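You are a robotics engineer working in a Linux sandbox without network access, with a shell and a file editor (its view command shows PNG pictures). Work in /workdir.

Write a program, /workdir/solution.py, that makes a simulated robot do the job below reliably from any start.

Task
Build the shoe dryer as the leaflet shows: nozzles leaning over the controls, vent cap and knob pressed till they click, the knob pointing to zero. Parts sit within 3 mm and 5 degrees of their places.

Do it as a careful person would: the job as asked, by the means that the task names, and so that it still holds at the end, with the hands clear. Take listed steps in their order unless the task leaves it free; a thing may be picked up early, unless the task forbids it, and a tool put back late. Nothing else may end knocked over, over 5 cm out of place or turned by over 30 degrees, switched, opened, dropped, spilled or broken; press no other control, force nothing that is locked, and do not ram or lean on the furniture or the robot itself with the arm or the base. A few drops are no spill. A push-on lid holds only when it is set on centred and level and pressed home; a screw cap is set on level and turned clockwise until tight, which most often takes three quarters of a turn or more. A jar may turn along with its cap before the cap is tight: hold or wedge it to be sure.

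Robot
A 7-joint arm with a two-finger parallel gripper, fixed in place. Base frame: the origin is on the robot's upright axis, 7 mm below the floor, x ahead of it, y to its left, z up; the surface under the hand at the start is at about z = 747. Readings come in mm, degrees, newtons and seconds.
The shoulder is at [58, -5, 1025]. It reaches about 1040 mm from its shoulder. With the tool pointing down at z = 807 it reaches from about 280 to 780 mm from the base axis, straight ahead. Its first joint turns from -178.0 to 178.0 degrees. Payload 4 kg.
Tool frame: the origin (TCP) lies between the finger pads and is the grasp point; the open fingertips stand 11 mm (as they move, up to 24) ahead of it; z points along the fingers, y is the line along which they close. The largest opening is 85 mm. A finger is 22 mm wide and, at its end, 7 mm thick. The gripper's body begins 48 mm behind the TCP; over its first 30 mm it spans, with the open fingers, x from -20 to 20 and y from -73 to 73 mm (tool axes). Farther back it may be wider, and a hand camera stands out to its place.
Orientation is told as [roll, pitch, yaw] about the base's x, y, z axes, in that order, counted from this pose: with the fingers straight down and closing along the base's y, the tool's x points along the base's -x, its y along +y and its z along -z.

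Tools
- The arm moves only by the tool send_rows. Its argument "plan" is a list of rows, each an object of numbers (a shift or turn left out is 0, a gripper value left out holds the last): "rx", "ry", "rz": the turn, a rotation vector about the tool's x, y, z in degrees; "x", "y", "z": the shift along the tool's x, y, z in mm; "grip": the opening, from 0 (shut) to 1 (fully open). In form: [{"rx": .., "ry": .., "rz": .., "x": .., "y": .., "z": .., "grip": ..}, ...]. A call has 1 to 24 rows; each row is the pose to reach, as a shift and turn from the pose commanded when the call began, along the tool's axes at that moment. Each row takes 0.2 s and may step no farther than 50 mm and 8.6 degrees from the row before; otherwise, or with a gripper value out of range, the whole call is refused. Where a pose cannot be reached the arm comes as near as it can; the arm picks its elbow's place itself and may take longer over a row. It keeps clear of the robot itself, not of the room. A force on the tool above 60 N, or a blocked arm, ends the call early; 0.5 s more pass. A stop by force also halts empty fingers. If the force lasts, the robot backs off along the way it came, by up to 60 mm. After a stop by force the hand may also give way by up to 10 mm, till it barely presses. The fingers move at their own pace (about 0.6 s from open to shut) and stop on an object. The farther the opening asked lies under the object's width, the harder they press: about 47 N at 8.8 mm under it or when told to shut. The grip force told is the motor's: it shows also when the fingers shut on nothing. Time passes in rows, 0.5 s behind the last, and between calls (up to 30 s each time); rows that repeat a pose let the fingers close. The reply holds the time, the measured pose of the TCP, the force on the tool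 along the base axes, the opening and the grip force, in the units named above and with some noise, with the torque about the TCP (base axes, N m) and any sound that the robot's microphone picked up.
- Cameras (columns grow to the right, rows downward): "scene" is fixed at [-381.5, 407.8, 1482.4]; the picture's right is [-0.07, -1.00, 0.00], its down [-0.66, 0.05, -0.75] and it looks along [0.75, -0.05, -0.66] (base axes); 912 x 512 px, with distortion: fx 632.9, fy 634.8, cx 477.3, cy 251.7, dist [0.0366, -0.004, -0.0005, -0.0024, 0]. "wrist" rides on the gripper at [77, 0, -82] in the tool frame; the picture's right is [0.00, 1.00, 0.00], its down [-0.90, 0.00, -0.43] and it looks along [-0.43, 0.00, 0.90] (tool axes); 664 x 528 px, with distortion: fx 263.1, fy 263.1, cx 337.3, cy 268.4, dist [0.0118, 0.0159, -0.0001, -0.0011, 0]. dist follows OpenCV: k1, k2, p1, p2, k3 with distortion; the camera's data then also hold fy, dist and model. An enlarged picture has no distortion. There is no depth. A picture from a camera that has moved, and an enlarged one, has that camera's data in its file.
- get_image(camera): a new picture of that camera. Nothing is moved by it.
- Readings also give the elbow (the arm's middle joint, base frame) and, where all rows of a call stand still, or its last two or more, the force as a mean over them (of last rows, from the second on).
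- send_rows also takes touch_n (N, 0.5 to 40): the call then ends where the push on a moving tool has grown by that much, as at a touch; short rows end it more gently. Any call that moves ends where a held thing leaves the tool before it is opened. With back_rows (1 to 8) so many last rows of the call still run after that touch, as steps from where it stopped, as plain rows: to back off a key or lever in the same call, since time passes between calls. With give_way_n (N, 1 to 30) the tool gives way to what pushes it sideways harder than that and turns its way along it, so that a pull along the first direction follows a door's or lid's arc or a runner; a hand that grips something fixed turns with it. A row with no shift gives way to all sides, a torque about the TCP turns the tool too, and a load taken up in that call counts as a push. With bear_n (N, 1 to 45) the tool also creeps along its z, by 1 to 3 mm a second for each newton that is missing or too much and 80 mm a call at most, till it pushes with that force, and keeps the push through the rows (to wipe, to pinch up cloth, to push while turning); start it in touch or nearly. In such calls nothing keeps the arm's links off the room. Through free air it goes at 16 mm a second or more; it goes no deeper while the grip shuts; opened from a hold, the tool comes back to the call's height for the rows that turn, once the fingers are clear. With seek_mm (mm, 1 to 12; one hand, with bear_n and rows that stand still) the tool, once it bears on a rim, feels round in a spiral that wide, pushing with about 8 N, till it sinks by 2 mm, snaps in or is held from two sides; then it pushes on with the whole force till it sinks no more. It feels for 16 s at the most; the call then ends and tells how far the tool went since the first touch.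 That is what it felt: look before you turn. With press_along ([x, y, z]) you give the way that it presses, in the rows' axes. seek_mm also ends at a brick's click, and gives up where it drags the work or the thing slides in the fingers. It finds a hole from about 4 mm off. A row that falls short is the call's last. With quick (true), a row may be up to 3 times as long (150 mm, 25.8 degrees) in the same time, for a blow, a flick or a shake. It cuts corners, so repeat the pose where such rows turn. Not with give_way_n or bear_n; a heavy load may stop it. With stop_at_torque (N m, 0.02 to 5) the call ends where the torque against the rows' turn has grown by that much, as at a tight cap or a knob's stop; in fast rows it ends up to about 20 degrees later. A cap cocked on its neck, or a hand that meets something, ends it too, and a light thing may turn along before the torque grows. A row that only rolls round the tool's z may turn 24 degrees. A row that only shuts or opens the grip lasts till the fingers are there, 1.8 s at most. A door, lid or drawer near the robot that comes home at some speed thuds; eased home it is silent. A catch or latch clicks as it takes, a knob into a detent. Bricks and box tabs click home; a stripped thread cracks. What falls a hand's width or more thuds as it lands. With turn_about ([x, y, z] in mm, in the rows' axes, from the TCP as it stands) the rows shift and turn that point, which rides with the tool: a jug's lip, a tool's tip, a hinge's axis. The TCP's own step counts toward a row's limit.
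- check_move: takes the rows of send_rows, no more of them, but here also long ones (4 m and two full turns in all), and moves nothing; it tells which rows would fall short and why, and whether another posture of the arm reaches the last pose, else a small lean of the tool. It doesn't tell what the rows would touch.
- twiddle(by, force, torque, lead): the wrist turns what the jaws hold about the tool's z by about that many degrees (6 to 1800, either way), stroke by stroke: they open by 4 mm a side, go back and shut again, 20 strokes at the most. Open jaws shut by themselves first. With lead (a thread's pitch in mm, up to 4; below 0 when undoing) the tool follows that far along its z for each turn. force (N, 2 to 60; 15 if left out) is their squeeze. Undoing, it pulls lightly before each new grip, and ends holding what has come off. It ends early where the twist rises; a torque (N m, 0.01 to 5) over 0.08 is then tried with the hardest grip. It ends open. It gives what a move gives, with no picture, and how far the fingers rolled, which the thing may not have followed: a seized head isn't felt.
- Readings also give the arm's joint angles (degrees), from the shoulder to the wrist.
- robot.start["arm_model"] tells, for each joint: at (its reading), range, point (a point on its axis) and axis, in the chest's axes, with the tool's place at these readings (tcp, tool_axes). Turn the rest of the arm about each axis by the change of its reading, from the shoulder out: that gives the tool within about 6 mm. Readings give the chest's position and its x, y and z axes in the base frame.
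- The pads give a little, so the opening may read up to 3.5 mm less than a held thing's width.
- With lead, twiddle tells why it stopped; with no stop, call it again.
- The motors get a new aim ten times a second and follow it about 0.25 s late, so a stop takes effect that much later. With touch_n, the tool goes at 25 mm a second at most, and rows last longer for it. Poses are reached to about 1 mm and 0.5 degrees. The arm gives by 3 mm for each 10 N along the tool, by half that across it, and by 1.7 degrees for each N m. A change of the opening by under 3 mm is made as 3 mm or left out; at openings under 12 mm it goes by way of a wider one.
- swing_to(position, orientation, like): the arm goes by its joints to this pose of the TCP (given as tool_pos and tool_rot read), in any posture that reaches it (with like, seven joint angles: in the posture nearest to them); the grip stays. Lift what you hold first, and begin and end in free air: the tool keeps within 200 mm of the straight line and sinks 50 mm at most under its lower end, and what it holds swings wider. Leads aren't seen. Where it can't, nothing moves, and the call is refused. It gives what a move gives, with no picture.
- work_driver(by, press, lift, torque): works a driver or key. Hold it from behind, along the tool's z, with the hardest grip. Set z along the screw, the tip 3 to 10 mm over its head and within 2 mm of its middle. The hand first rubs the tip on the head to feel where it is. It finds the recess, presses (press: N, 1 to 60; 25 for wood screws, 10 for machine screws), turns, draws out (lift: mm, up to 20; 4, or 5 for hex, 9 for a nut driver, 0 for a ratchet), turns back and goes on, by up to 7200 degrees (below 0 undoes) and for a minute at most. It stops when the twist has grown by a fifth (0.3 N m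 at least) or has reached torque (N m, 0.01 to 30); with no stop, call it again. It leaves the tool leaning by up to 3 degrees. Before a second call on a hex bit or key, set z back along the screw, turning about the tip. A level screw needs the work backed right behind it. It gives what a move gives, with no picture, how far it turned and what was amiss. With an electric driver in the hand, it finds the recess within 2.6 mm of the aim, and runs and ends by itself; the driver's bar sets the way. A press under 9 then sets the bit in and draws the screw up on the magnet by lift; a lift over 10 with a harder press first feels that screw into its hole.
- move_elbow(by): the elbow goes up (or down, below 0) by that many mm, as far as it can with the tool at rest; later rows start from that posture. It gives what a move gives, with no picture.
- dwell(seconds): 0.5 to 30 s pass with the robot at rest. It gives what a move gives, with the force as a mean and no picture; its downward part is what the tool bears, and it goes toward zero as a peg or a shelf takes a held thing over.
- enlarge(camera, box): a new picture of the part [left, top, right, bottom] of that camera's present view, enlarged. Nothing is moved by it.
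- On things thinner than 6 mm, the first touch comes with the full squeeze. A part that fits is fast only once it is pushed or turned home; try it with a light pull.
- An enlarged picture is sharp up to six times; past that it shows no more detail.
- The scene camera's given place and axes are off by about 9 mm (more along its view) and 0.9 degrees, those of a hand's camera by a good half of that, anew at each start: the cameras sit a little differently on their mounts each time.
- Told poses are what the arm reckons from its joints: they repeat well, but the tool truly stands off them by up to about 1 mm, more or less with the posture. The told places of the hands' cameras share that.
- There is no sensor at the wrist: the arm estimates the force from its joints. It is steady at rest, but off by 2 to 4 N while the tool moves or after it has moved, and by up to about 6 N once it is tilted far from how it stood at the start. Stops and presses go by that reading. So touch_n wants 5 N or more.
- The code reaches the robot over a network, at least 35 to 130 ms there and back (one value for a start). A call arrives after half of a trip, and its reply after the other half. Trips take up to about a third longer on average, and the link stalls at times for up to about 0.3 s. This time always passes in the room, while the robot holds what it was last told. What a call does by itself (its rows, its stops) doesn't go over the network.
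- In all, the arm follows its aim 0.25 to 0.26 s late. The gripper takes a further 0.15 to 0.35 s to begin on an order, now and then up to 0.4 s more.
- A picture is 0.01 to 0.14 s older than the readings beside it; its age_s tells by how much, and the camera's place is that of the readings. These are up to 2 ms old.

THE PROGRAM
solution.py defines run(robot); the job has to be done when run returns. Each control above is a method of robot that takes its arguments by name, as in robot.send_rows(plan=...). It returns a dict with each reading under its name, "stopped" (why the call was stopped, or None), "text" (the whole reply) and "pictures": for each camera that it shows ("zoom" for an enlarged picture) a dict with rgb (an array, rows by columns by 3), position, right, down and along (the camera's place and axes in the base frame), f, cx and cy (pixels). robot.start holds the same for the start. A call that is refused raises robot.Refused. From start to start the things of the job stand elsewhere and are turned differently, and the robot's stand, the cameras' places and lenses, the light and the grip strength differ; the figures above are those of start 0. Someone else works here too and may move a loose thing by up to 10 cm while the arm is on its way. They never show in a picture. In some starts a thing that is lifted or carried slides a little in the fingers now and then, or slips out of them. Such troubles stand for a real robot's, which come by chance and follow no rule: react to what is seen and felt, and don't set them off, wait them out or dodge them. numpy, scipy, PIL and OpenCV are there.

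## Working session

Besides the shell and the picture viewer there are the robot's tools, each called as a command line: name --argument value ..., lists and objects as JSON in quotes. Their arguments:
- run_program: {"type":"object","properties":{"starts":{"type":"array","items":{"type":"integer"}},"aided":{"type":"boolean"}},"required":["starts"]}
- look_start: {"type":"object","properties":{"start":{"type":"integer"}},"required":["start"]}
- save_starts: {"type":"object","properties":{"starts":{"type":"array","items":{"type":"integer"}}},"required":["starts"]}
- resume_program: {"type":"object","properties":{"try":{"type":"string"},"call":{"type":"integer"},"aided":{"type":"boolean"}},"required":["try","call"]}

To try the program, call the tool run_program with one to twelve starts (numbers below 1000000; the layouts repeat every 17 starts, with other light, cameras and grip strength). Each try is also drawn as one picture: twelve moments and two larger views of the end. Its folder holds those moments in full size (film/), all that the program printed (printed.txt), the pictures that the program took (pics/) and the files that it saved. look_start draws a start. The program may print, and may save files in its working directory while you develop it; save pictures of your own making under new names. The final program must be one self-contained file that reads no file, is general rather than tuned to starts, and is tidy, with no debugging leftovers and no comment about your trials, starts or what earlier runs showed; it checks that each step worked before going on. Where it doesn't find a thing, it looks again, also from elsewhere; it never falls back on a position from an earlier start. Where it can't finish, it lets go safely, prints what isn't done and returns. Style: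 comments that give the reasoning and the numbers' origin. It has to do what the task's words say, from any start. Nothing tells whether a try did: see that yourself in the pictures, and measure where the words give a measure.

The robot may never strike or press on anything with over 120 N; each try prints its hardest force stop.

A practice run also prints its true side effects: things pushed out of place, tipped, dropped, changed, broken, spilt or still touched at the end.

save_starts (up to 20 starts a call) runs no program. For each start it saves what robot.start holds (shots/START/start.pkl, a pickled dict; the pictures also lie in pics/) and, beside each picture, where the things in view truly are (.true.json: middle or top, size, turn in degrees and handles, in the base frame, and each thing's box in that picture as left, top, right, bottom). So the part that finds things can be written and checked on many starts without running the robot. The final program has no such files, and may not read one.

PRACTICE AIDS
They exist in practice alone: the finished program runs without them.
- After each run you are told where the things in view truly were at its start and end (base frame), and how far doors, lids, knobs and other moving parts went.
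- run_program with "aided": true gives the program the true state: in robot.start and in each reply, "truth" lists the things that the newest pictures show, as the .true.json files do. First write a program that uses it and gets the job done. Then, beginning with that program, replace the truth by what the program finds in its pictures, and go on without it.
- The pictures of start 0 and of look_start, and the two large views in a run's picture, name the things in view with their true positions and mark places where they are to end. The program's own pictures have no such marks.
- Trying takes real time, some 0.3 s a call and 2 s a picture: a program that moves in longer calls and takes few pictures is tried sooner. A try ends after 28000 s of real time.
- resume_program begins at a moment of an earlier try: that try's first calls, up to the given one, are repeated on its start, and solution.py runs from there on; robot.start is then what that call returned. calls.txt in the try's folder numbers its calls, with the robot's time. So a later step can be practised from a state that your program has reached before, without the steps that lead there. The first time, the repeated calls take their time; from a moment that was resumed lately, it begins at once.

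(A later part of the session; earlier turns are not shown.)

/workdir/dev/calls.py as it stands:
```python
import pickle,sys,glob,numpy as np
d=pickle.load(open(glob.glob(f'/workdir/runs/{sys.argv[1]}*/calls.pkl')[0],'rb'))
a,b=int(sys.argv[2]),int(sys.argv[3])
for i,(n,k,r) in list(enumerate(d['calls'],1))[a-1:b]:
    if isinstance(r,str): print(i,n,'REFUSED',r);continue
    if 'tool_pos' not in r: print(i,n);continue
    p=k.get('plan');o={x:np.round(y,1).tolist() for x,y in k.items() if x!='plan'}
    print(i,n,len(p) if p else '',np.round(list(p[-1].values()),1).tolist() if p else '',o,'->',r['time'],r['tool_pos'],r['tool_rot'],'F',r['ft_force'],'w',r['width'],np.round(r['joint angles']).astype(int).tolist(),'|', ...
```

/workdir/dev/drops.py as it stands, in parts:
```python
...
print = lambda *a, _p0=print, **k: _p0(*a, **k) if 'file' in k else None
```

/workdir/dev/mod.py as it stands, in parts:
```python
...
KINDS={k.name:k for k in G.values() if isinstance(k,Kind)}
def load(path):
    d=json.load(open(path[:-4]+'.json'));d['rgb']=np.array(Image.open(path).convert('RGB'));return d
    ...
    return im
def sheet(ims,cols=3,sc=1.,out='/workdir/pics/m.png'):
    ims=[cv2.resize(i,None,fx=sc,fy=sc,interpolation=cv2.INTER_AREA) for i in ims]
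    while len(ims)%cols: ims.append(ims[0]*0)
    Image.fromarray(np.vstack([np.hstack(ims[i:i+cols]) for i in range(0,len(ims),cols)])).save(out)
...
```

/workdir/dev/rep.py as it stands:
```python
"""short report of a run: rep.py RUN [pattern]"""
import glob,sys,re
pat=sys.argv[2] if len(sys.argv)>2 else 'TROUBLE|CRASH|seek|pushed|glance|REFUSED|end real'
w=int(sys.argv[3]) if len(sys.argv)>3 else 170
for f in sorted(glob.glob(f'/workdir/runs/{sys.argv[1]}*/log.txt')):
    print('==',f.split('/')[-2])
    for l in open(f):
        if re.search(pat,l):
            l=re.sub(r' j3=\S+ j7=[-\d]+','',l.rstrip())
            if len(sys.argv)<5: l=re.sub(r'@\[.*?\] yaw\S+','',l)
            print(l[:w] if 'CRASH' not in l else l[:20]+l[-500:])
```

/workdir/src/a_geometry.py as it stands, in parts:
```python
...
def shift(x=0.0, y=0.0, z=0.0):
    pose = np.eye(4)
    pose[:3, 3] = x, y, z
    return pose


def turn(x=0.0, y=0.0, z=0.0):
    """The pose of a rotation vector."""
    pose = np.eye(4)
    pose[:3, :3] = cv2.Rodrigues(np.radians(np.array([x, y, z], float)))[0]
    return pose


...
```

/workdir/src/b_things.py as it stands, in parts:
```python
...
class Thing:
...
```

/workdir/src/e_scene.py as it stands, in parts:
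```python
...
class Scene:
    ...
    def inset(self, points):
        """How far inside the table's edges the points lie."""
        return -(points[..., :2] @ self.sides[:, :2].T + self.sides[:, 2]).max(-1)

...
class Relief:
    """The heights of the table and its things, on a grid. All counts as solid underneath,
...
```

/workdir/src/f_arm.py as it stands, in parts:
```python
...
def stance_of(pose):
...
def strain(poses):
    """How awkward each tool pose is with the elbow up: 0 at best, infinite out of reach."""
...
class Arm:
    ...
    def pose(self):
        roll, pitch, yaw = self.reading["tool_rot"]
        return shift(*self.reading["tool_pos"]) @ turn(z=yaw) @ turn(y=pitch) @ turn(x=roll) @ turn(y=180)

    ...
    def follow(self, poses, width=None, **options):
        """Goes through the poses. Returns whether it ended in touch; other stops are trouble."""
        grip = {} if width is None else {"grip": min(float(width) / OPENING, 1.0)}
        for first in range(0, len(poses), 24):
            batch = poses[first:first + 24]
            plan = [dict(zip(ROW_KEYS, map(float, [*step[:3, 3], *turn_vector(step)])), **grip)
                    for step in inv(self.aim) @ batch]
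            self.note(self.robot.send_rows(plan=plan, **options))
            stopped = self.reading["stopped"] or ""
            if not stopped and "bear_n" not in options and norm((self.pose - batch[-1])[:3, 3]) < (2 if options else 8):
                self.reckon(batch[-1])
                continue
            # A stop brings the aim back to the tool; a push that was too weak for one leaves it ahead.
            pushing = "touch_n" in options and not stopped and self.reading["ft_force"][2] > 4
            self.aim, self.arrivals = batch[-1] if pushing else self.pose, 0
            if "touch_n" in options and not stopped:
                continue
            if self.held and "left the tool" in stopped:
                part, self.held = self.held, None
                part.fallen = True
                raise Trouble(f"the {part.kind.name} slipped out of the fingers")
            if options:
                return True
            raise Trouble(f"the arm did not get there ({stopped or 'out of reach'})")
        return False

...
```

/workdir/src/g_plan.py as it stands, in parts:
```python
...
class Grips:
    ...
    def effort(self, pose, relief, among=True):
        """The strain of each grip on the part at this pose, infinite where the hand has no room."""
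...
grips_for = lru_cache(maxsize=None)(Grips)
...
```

```bash
cd /workdir && (python dev/calls.py 011_start10 146 151; python dev/calls.py 011_start3 529 531;python dev/calls.py 011_start5 427 432; python dev/calls.py 011_start7 170 175; python dev/calls.py 011_start9 118 132;python dev/calls.py 011_start9 168 173 ) | grep -v "enlarge\|get_im" | sed 's/send_rows//; s/stopped in row/STOP/; s/: the force on the tool changed.*//; s/, /,/g' | cut -c1-200; python dev/rep.py 011_start5 "bridge" 170 x | tail -5
```

```text
146  13 [0.0,-0.0,24.2,-0.0,-0.0,0.0] {'touch_n': 7.0} -> 260.6 [392.9,426.9,838.3] [0.1,0.0,-62.3] F [0.1,0.4,2.3] w 0.0 [48,43,-7,83,6,54,61] |   STOP 11
147  22 [-0.0,-0.0,21.4,0.0,-0.0,0.0] {'touch_n': 25} -> 264.6 [393.1,427.0,838.2] [0.3,0.0,-62.3] F [0.3,-0.4,4.1] w 0.0 [48,43,-7,83,6,54,61] |   STOP 17
148  24 [0.0,-0.1,23.6,-0.0,0.0,0.0] {'touch_n': 40} -> 269.9 [392.9,427.0,836.9] [0.7,0.0,-62.4] F [-5.7,-9.9,40.9] w 0.0 [48,43,-7,83,6,53,60] |  snap 
149  7 [0.0,-0.0,6.9,-0.0,0.0,0.0] {'touch_n': 40} -> 271.9 [392.9,427.0,836.8] [0.8,0.0,-62.4] F [-8.0,-13.1,52.5] w 0.0 [48,43,-7,83,7,53,60] |   
150  3 [0.0,0.1,-20.0,-0.0,0.0,0.0] {} -> 273.1 [392.8,426.9,837.0] [0.5,0.0,-62.4] F [-1.6,-4.1,19.7] w 0.0 [48,43,-7,83,7,53,60] |   
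151  5 [0.0,0.3,-40.0,0.0,0.0,-0.0] {} -> 274.7 [392.5,426.5,867.3] [0.3,-0.1,-62.3] F [1.1,1.5,-0.5] w 0.0 [47,41,-8,81,6,58,61] |   
530  8 [38.9,-64.5,58.6,3.6,9.2,-8.1,1.0] {} -> 1080.9 [954.0,229.8,833.3] [-4.3,49.6,-166.2] F [-2.8,0.4,-2.4] w 85.2 [11,72,-5,42,-6,18,11] |   
531  5 [30.5,-1.9,-25.9,0.0,-0.0,-0.0] {} -> 1082.5 [954.7,229.5,877.6] [-4.4,49.6,-166.2] F [-1.1,-0.6,0.4] w 85.2 [11,69,-4,40,-6,22,10] |   
427  18 [-23.8,115.5,183.3,13.7,18.0,104.5,0.7] {} -> 889.0 [369.5,230.3,788.5] [-19.3,0.1,121.3] F [0.0,-0.4,2.2] w 56.5 [42,30,5,137,1,-6,-98] |   
429  7 [-0.1,-1.0,26.4,0.0,-0.0,0.0] {'touch_n': 7.0} -> 891.1 [378.1,235.9,763.9] [-19.3,0.1,121.4] F [0.3,-0.4,1.2] w 56.5 [41,36,4,136,1,-10,-98] |   
430  1 [0.0] {} -> 892.9 [378.0,236.5,772.9] [-19.4,-0.1,121.3] F [-1.4,-1.2,0.7] w 0.0 [41,34,4,135,1,-8,-98] |   STOP 1: the held thing left the tool; the commanded pose is now the measured one
431  1 [0.7] {} -> 894.3 [378.5,236.9,772.4] [-19.5,-0.1,121.3] F [0.0,-0.6,0.1] w 55.4 [41,34,4,135,1,-9,-98] |   
432  5 [0.0,-13.3,-37.7,-0.0,0.0,0.0] {} -> 896.0 [378.7,236.3,812.6] [-19.5,-0.1,121.3] F [1.9,-3.1,-0.1] w 55.4 [42,27,5,134,0,0,-97] |   
170  11 [0.2,-0.1,40.7,-0.1,-0.1,0.1] {'touch_n': 7.0} -> 312.7 [-73.2,563.7,756.5] [-7.6,59.3,-59.1] F [-0.5,1.3,-1.3] w 56.4 [80,62,-6,120,44,-57,1] |   
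171  1 [0.0] {} -> 314.4 [-73.2,563.5,756.7] [-7.6,59.4,-59.4] F [1.9,0.2,-1.1] w 43.7 [80,62,-6,120,44,-57,1] |   
172  5 [21.5,-1.7,-12.7,0.0,0.0,-0.0] {} -> 315.9 [-73.1,563.0,781.5] [-7.6,59.3,-59.5] F [1.0,0.8,-0.3] w 43.7 [80,58,-6,122,45,-56,-1] |   
173  24 [-101.2,306.5,-289.9,-31.0,-5.8,109.6] {} -> 321.3 [355.8,510.6,821.8] [-34.0,-9.0,-168.5] F [1.0,0.1,-0.7] w 43.7 [49,46,9,93,119,-47,-168] |   
174  15 [149.6,142.3,-145.3,-7.0,1.5,67.1] {} -> 323.3 [407.2,479.1,827.8] [-28.2,-16.8,177.1] F [1.0,0.8,-0.5] w 43.7 [71,62,63,89,93,-86,-175] |   
175  5 [-11.6,-18.1,-33.7,-0.0,0.0,0.0] {} -> 324.1 [406.2,480.0,832.7] [-28.2,-16.7,177.1] F [0.9,-0.1,0.2] w 43.7 [71,62,65,89,93,-87,-176] |   
118  24 [-186.4,233.3,-82.7,0.2,0.5,147.2] {} -> 217.6 [441.9,481.0,879.1] [-0.3,-0.2,-172.9] F [1.2,1.4,-0.2] w 30.0 [54,49,7,61,-6,70,-41] |   
119  5 [67.2,1.1,22.0,0.1,0.0,29.4] {} -> 219.2 [509.0,487.9,856.8] [-0.3,0.1,157.5] F [0.5,0.4,0.2] w 30.0 [52,58,13,47,-12,75,-64] |   
122  4 [-3.1,-0.0,12.5,-0.1,10.7,0.9] {'touch_n': 7.0} -> 221.1 [505.9,488.7,844.3] [-0.4,10.7,156.6] F [0.4,1.0,-0.7] w 30.0 [60,57,19,55,-6,66,-71] |   
123  14 [-5.1,0.0,26.5,-0.0,-0.0,-0.0] {'touch_n': 7.0} -> 223.2 [506.1,488.9,835.8] [-0.3,10.6,156.6] F [0.5,0.4,1.9] w 30.0 [60,57,19,56,-6,65,-71] |   STOP 8
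124  3 [3.1,-0.4,-20.2,-0.0,-0.0,-0.1] {} -> 224.4 [505.1,489.4,856.1] [-0.4,10.6,156.6] F [0.9,1.0,0.7] w 30.0 [60,56,19,54,-6,68,-71] |   
127  4 [-6.7,-1.3,13.9,-2.7,9.8,9.1] {'touch_n': 7.0} -> 226.3 [502.1,492.8,841.1] [0.0,20.6,147.4] F [1.5,1.2,0.5] w 30.0 [67,60,26,53,-2,68,-86] |   
128  14 [-9.4,0.3,25.2,0.1,-0.1,0.1] {'touch_n': 7.0} -> 228.3 [501.9,492.2,834.4] [-0.2,20.1,147.4] F [1.2,0.5,0.7] w 30.0 [67,60,26,54,-2,67,-86] |   STOP 7
129  5 [-0.0,-0.0,0.0,-0.0,0.0,0.0] {'bear_n': 10,'seek_mm': 4,'press_along': [-0.3,0.0,0.9]} -> 246.1 [504.3,485.2,826.1] [-1.0,19.8,145.9] F [0.8,6.5,6.2] w 30.0 [67,60,26,56,-2,65,-86] |   
130  11 [-7.0,0.3,19.4,-0.0,-0.0,-0.0] {'touch_n': 18} -> 248.7 [505.3,484.9,824.3] [-1.3,20.1,145.6] F [-0.8,0.2,4.0] w 30.0 [67,60,26,57,-2,64,-87] |   STOP 10
131  1 [0.5] {} -> 250.3 [505.2,484.8,824.3] [-1.2,20.1,145.7] F [0.8,0.3,0.0] w 41.6 [67,60,26,57,-2,64,-87] |   
132  3 [9.9,-0.6,-26.9,-0.0,-0.0,0.0] {} -> 251.4 [505.6,484.7,851.8] [-1.2,20.1,145.7] F [0.9,1.2,-1.3] w 41.6 [67,58,26,55,-2,67,-86] |   
168  13 [0.0,-0.0,24.2,-0.0,0.0,-0.0] {'touch_n': 7.0} -> 314.9 [510.5,481.4,840.7] [0.2,-0.2,-151.0] F [1.3,0.1,2.1] w 0.0 [47,59,-1,48,1,73,-18] |   STOP 11
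169  22 [0.1,-0.1,21.3,0.0,-0.0,0.0] {'touch_n': 25} -> 319.6 [510.7,481.5,840.6] [0.2,-0.1,-151.0] F [0.5,-1.0,3.0] w 0.0 [47,59,-1,48,1,73,-18] |   STOP 20
170  24 [0.0,-0.1,23.5,0.0,0.0,0.0] {'touch_n': 40} -> 324.9 [510.3,481.2,839.2] [0.1,0.1,-150.9] F [-7.2,-9.0,32.1] w 0.0 [47,59,-1,49,1,72,-18] |  snap 
171  7 [0.0,-0.0,6.8,0.0,0.0,0.0] {'touch_n': 40} -> 326.9 [510.2,481.3,839.2] [0.1,0.2,-151.0] F [-10.0,-12.0,41.4] w 0.0 [47,59,-1,49,1,72,-18] |   
172  3 [-0.0,0.1,-20.0,0.0,0.0,0.0] {} -> 328.1 [510.3,481.2,839.3] [0.2,0.0,-151.0] F [-2.4,-3.8,14.8] w 0.0 [47,59,-1,49,1,73,-18] |   
173  5 [0.0,0.1,-40.0,-0.0,-0.0,-0.0] {} -> 329.7 [510.9,481.6,869.8] [0.2,-0.1,-151.0] F [0.9,0.5,-0.4] w 0.0 [47,57,-1,46,1,77,-18] |   
[424 870s]#73 recognise duct bridge@[381.3, 243.2, 744.2] yaw-58.7 tilt29.5 ERR[0.3, 0.2, -0.8] 0.3 t29 0.99 0.71 False
[426 870s] plan duct bridge@[381.3, 243.2, 744.2] yaw-58.7 tilt29.5 ERR[0.3, 0.2, -0.8] 0.3 t29 44 True [396.0, 37.0, 764.0, -95.0, 19.0, -2.0] [604.0, 30.0, 896.0, 83.0,
[428 889s]#74 pregrasp duct bridge@[381.9, 243.5, 744.7] yaw-58.7 tilt29.5 ERR[0.9, 0.5, -0.3] 0.3 t29 1.00 [0.52, 0.33, 0.53]
[431 894s] TROUBLE the fingers did not close on the duct bridge
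[432 896s] FAILED the arm did not get there (out of reach) duct bridge@[381.9, 243.5, 744.7] yaw-58.7 tilt29.5 ERR[0.9, 0.5, -0.3] 0.3 t29
```

```bash
cd /workdir && python dev/rep.py 011 "in hand" 170 | grep -v "\[-\?0\.[0-9]*, -\?0\.[0-9]*, -\?[01]\.[0-9]*\]$" | cut -c1-130; python dev/rep.py 011_start3 "^\[5(2[5-9]|3[01]) " 150 x;  python dev/rep.py 011_start5 "^\[(9[0-9]|10[0-9]) " 170 x
```

```text
== 011_start10
[45 84s]#8 in hand air filter tilt8.2 ERR[2.7, 3.1, -4.4] -0.5 t1 0.82 [3.27, 1.06, 2.17] [0.5, 8.11, 0.1]
== 011_start12
[445 802s]#80 in hand nozzle tilt1.6 ERR[-0.9, 0.5, -0.1] 0.4 t0 0.97 [-0.56, -0.07, -0.34] [0.04, 1.91, -0.47]
== 011_start3
== 011_start5
[104 188s]#20 in hand vent cap tilt11.8 ERR[0.8, -0.6, 1.2] 14.7 t180 1.00 [-0.62, 1.68, -0.11] [0.01, -11.7, -0.0]
[121 238s]#23 in hand vent cap tilt8.8 ERR[0.9, -0.7, 1.6] -13.6 t178 1.00 [0.16, -0.19, -0.94] [-0.04, -8.46, -0.1]
[221 480s]#38 in hand vent cap tilt9.3 ERR[0.4, -0.1, -8.5] -2.0 t158 0.89 [-0.91, -0.72, 1.08] [-0.02, -9.39, -0.07]
== 011_start7
== 011_start9
[121 219s]#22 in hand timer knob tilt10.5 ERR[0.3, 0.0, -1.6] 0.5 t0 0.97 [-0.15, -0.03, -0.04] [0.13, -10.81, -1.02]
[126 224s]#23 in hand timer knob tilt9.8 ERR[1.4, -0.6, 0.9] 10.1 t11 0.95 [2.17, 0.0, -1.37] [2.57, -9.79, -9.21]
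[199 374s]#33 in hand drip collar tilt14.4 ERR[0.1, 0.4, -5.3] 0.2 t0 0.91 [4.29, -0.49, 2.73] [0.0, 14.37, 0.04]
== 011_start3
[528 1076s]#119 recognise vent cap@[992.4, 262.9, 751.8] yaw57.2 tilt91.7 ERR[646.4, -192.1, -49.2] 12.2 t0 0.41 0.47 False
[529 1076s]#120 candidate vent cap@[1052.0, 352.0, 762.6] yaw-127.5 tilt90.0 ERR[706.0, -103.0, -38.4] 7.5 t0 0.58
[530 1081s] TROUBLE the arm did not get there (out of reach)
[531 1082s] FAILED the vent cap could not be fitted vent cap@[1052.0, 352.0, 762.6] yaw-127.5 tilt90.0 ERR[706.0, -103.0, -38.4] 7.5 t0
== 011_start5
[91 164s]#17 recognise vent cap@[845.0, 239.6, 740.5] yaw-176.1 tilt179.0 ERR[1.0, 0.6, 1.5] -10.1 t180 0.78 0.69 True
[95 172s]#18 recognise vent cap@[845.0, 239.5, 740.9] yaw-0.4 tilt0.6 ERR[1.0, 0.5, 1.9] -14.4 t180 0.98 0.75 True
[96 172s] plan vent cap@[845.0, 239.5, 740.9] yaw-1.3 tilt0.0 ERR[1.0, 0.5, 1.9] 14.7 t180 44 True [816.0, 17.0, 762.0, 42.0, 22.0, 20.0] [530.0, 30.0, 813.0, 23.0, 28.0,
[98 178s]#19 pregrasp vent cap@[845.4, 239.0, 741.2] yaw-1.3 tilt0.0 ERR[1.4, 0.0, 2.2] 14.7 t180 1.00 [0.36, -0.43, 0.33]
[100 182s] gripped 43.60 44 45.30
[104 188s] base dryer base@[561.1, 283.3, 776.4] yaw-67.1 tilt0.0 ERR[1.1, 0.3, 1.4] -0.1 t0 0.92 [0.23, -0.02, -0.02]
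[104 188s]#20 in hand vent cap@[524.8, 265.4, 821.2] yaw-7.3 tilt11.8 ERR[0.8, -0.6, 1.2] 14.7 t180 1.00 [-0.62, 1.68, -0.11] [0.01, -11.7, -0.0]
[106 192s] down 12.37 10.00 [0.9, -0.9, 1.1] None
[109 193s] base dryer base@[561.2, 283.1, 776.4] yaw-67.1 tilt0.0 ERR[1.2, 0.1, 1.4] -0.1 t0 0.88 [0.03, -0.12, 0.01]
[109 193s]#21 in hand vent cap@[523.0, 267.3, 821.7] yaw-7.1 tilt0.2 ERR[1.0, -0.7, 1.7] -14.1 t177 1.00 [0.0, -0.15, -0.8] [0.0, 0.0, 0.0]
```

```bash
cd /workdir && python dev/rep.py 011_start10 "^\[(3[4-9][0-9]) .*(plan|recog|gripp)" 210 x | sed 's/@.*ERR/ /'; python dev/rep.py 011_start12 "^\[(14[0-7]|34[0-9]|35[01]) .*(plan|recog|gripp)" 210 x | sed 's/@.*ERR/ /'; python dev/rep.py 011_start3 "^\[(3[0-9]|4[0-9]|33[0-9]|34[0-6]|66[0-3]|76[0-4]) .*(cand|recog|gripp)" 210 x | sed 's/@.*ERR/ /'
```

```text
== 011_start10
[344 634s]#59 recognise nozzle [1.2, 0.8, -1.4] 0.1 t128 0.83 0.73 True
[348 654s]#60 recognise nozzle [1.6, 0.7, -1.4] -0.4 t128 0.90 0.78 True
[349 654s] plan nozzle [1.6, 0.7, -1.4] -0.4 t128 46.00 False [612.0, 33.0, 770.0, -88.0, 1.0, -7.0] [588.0, 24.0, 772.0, 6.0, -17.0, -2.0] [0.0, 4.0, 49.0]
[353 683s] gripped 45.50 46.00 41.70
[362 703s]#62 recognise nozzle [1.7, 0.4, -3.1] 0.1 t128 0.77 0.81 False
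[363 703s] plan nozzle [1.7, 0.4, -3.1] 0.1 t128 46.00 False [578.0, 24.0, 769.0, 6.0, 7.0, 1.0] [588.0, 24.0, 772.0, 6.0, -17.0, -2.0] [0.0, 4.0, 49.0]
[367 731s] gripped 45.50 46.00 41.90
[376 747s]#64 recognise nozzle [1.7, 0.1, -2.9] 0.5 t128 0.90 0.81 False
[377 747s] plan nozzle [1.7, 0.1, -2.9] 0.5 t128 46.00 False [578.0, 24.0, 769.0, 6.0, 7.0, 1.0] [588.0, 24.0, 772.0, 6.0, -17.0, -2.0] [0.0, 4.0, 49.0]
[381 773s] gripped 45.50 46.00 41.10
[390 789s]#66 recognise nozzle [1.3, 0.3, -2.4] 0.5 t128 0.88 0.80 False
[391 789s] plan nozzle [1.3, 0.3, -2.4] 0.5 t128 46.00 False [578.0, 24.0, 769.0, 5.0, 7.0, 1.0] [588.0, 24.0, 772.0, 6.0, -17.0, -2.0] [0.0, 4.0, 49.0]
[395 817s] gripped 45.50 46.00 41.60
== 011_start12
[141 242s]#26 recognise timer knob [13.0, -101.9, 36.0] 87.1 t85 0.36 0.55 True
[146 250s]#28 recognise timer knob [-0.1, 0.3, -1.2] -18.7 t85 0.91 0.69 True
[345 604s]#62 recognise duct bridge [0.8, 0.8, -0.7] 0.2 t5 0.95 0.44 True
[346 604s] plan duct bridge [0.8, 0.8, -0.7] 0.2 t5 44 True [514.0, 10.0, 840.0, 87.0, 4.0, -0.0] [552.0, 8.0, 913.0, 89.0, 10.0, -0.0] [-8.86, -0.17, 2.77]
[350 629s] gripped 21.20 44 35.70
== 011_start3
[35 74s]#6 recognise air filter [5.0, -16.3, -0.4] 60.0 t100 0.52 0.62 True
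[36 74s]#7 candidate air filter [2.0, -14.0, 11.8] -1.0 t100 0.51
[40 84s]#8 recognise air filter [7.2, -10.9, 3.3] 1.6 t100 0.43 0.56 True
[40 84s]#9 candidate air filter [-6.0, -14.0, 11.8] -1.0 t100 0.44
[44 94s]#10 recognise air filter [2.3, -11.8, 19.5] -9.3 t100 0.37 0.52 True
[337 707s]#68 recognise vent cap [0.3, -2.1, 2.5] -3.0 t0 0.55 0.00 True
[338 707s]#69 candidate vent cap [2.0, 1.0, 0.1] 0.0 t0 0.59
[342 712s]#70 recognise vent cap [-0.4, 0.4, -0.7] -6.1 t0 0.91 0.00 True
[342 712s]#71 candidate vent cap [-102.0, -251.0, -51.9] -0.0 t0 0.47
[346 719s]#72 recognise vent cap [-190.4, -343.8, -340.1] -6.9 t0 0.35 0.22 True
[662 1330s]#144 recognise air duct [-0.2, -0.2, 0.3] -2.3 t90 0.64 0.62 True
[762 1490s]#161 recognise duct bridge [-0.8, 0.5, 0.0] -0.2 t20 0.80 0.42 True
```

```bash
cd /workdir && cat > dev/ov.py <<'E'
"""ov.py RUN start:n[:k] ... -> pics/m.png (tiles of overlay pictures, k = which view)"""
import sys,cv2,numpy as np
ims=[]
for a in sys.argv[2:]:
    s,n,*k=a.split(':');im=cv2.imread(f'/workdir/runs/{sys.argv[1]}_start{s}/o{int(n):03d}.jpg');W=664;m=max(1,round(im.shape[1]/W));W=im.shape[1]//m
    for j in ([int(k[0])] if k else range(m)):
        t=cv2.resize(im[:,j*W:(j+1)*W],(464,368),interpolation=cv2.INTER_AREA);cv2.putText(t,a,(5,20),0,.6,(0,255,255),2);ims.append(t)
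c=min(4,len(ims))
while len(ims)%c: ims.append(ims[0]*0)
cv2.imwrite('/workdir/pics/m.png',np.vstack([np.hstack(ims[i:i+c]) for i in range(0,len(ims),c)]))
E
python dev/ov.py 011 5:18:0 5:19 12:28:0 12:62:0 3:6:0 3:70:0 3:144:0 3:161:0
```

```text
(no output)
```

View /workdir/pics/m.png

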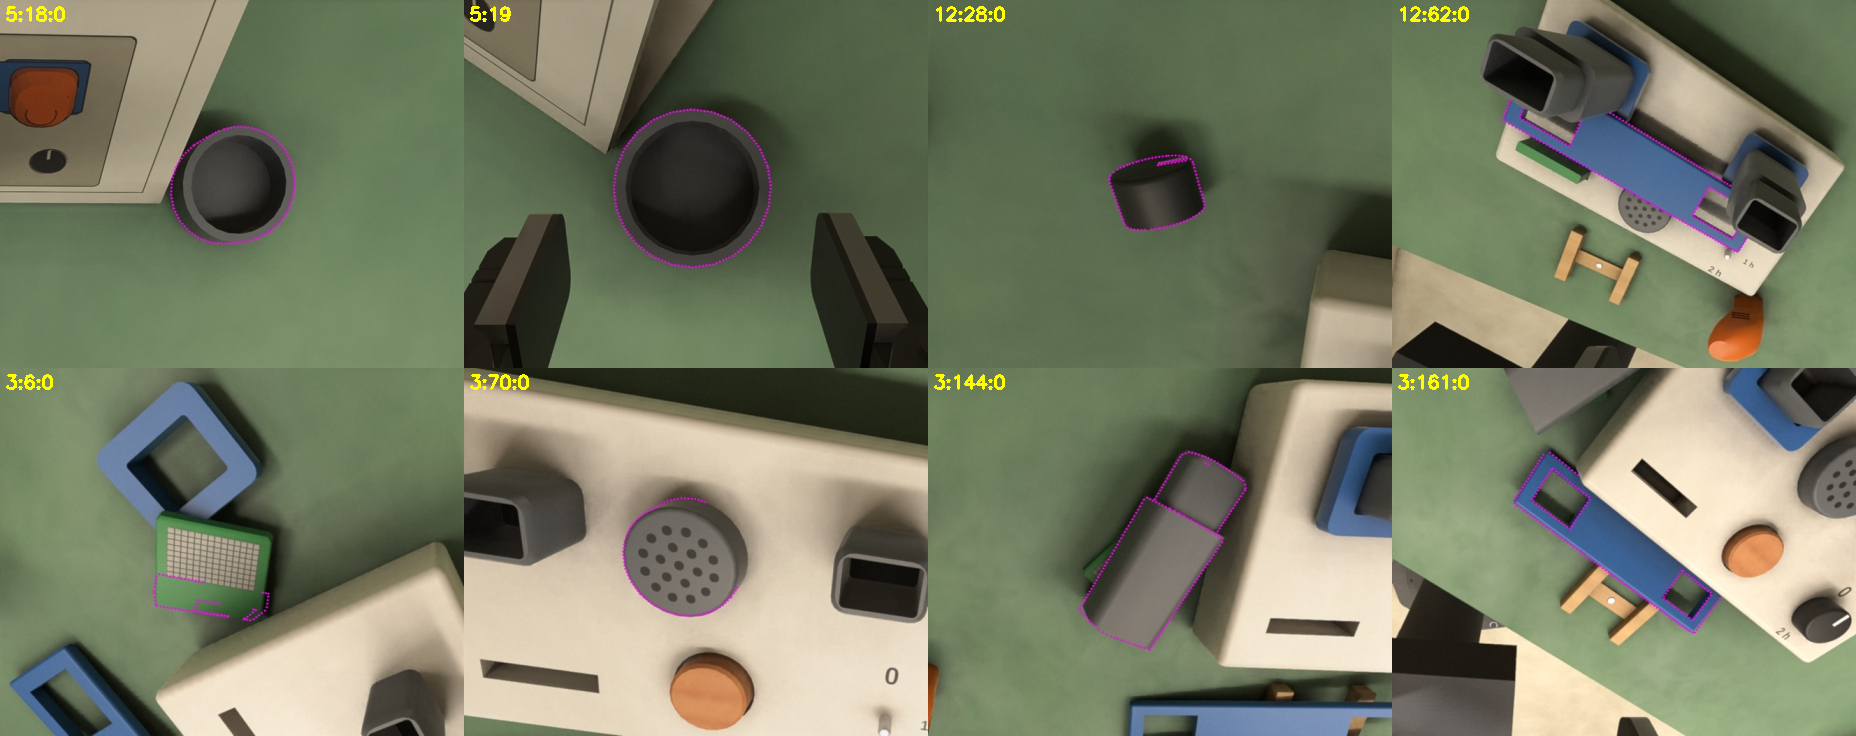

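```bash
cd /workdir/dev && cat >> mod.py <<'E'
def load_scene(f):
    d=pickle.load(open(f,'rb'));sc=Scene();sc.things=[Thing(KINDS[n],p) for n,p in d['things']];sc.built=[sc.things[i] for i in d['built']]
    sc.height,sc.sides,sc.table,sc.props=d['height'],d['sides'],d['table'],d['props']
    return sc,sc.things[d['part']],d['seats']
E
ls ../runs/011*/noroom* | awk -F/ '{printf "%s/%s ",$3,$4}' | sed 's/011_start//g; s/noroom//g; s/.pkl//g'; echo; python - <<'E'
from mod import *
sc,p,seats=load_scene('/workdir/runs/011_start12/noroom147.pkl')
g=grips_for(p.kind);r=Relief(sc,p);print(p.middle,stance_of(shift(*p.middle)@turn(x=180))[:2],len(g.poses),np.isfinite(strain(p.pose@g.poses)).sum(),np.isfinite(g.effort(p.pose,r)).sum(),sc.inset(p.middle))
E
python calls.py 011_start12 130 133 | cut -c1-200; python calls.py 011_start5 616 619 | cut -c1-200; python calls.py 011_start3 279 280| cut -c1-260;python calls.py 011_start3 756 757| cut -c1-260
```

```text
12/147 12/153 12/159 12/165 12/171 12/177 12/183 12/189 12/195 12/201 12/207 12/379 12/396 12/402 12/419 12/425 12/431 3/231 3/237 3/243 3/249 3/255 3/261 3/267 3/517 3/523 3/663 3/669 3/675 3/681 3/687 3/693 3/699 3/705 3/711 3/717 3/723 3/764 3/771 3/778 3/785 3/792 3/799 3/806 3/813 3/820 3/827 3/834 
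[642.89241369 279.32896148 758.80156338] [646.36540336  25.60429369] 9841 637 71 357.8445538163988
130 send_rows 5 [-0.0, 0.0, -25.0, 0.0, 0.0, -0.0] {} -> 227.2 [603.7, 286.8, 796.6] [0.1, -0.1, 156.5] F [1.0, -0.6, -0.9] w 29.5 [30, 55, 6, 66, -6, 60, -48] |   
131 send_rows 2 [4.1, 8.1, -26.3, -0.0, 0.0, -1.7] {} -> 228.2 [604.6, 277.3, 822.4] [0.1, -0.1, 158.0] F [0.7, -0.8, -0.7] w 29.5 [30, 53, 6, 66, -5, 62, -46] |   
132 send_rows 3 [14.1, 33.0, -37.7, 0.0, 0.0, -6.7, 0.5] {} -> 229.3 [605.4, 242.1, 860.4] [-0.1, 0.1, 164.9] F [0.8, -0.5, -0.1] w 43.2 [26, 48, 4, 68, -3, 64, -37] |   
133 send_rows 5 [-0.0, 0.0, -40.0, 0.0, 0.0, 0.0] {} -> 230.9 [605.2, 241.6, 900.9] [0.0, 0.2, 164.9] F [1.2, -1.0, -0.4] w 43.2 [26, 46, 4, 65, -3, 70, -37] |   
616 send_rows 5 [-0.0, -0.0, -25.0, -0.0, 0.0, 0.0] {} -> 1412.8 [590.7, -19.3, 812.2] [-0.1, -0.2, -58.7] F [1.3, 1.2, 0.4] w 45.7 [-8, 45, -10, 86, 9, 50, 116] |   
617 send_rows 7 [64.3, 64.3, -82.9, 0.1, 0.1, 37.0] {} -> 1414.8 [612.1, 70.0, 895.8] [-0.2, 0.0, -95.4] F [0.2, -0.2, 1.0] w 45.7 [7, 41, 0, 75, 0, 64, 78] |   
618 send_rows 3 [46.9, 0.3, -30.9, 0.0, -0.0, 18.6, 0.7] {} -> 1416.1 [617.3, 116.0, 926.0] [-0.1, 0.2, -114.2] F [1.5, 1.0, 1.8] w 60.5 [14, 41, 5, 70, -3, 70, 56] |  thud 
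619 send_rows 5 [-0.0, -0.1, -40.0, 0.0, -0.0, -0.0] {} -> 1417.7 [617.1, 115.7, 966.0] [-0.1, 0.2, -114.1] F [0.3, -0.9, 2.1] w 60.5 [14, 39, 4, 65, -3, 76, 56] |  thud, thud 
279 send_rows 5 [-0.0, 0.0, -25.0, -0.0, -0.0, -0.0] {} -> 605.8 [630.8, 315.4, 803.4] [0.1, 0.0, -168.1] F [-1.4, 0.3, 0.0] w 33.6 [37, 60, 20, 54, -19, 68, -7] |   
280 send_rows 17 [-189.6, -121.7, -81.0, -0.1, -0.0, -29.5] {} -> 607.3 [622.4, 319.9, 885.7] [0.0, 0.2, -166.8] F [-0.4, 0.4, 1.6] w 10.8 [37, 55, 20, 50, -17, 77, -8] |   stopped in row 5: the held thing left the tool; the commanded pose is now the measured 
756 send_rows 5 [-3.1, 0.1, -24.8, 0.0, -0.0, -0.0] {} -> 1479.9 [212.4, 345.7, 801.5] [0.0, -7.1, -27.4] F [0.2, -0.3, 0.1] w 44.0 [62, 33, -14, 117, 27, 34, 56] |   
757 send_rows 17 [-96.7, 166.5, -143.8, 0.7, 7.0, 6.3] {} -> 1481.4 [244.0, 377.3, 867.2] [-0.1, -5.3, -28.6] F [-0.7, -0.7, 2.0] w 25.2 [54, 30, -20, 106, 20, 48, 67] |   stopped in row 6: the held thing left the tool; the commanded pose is now the measured o
```

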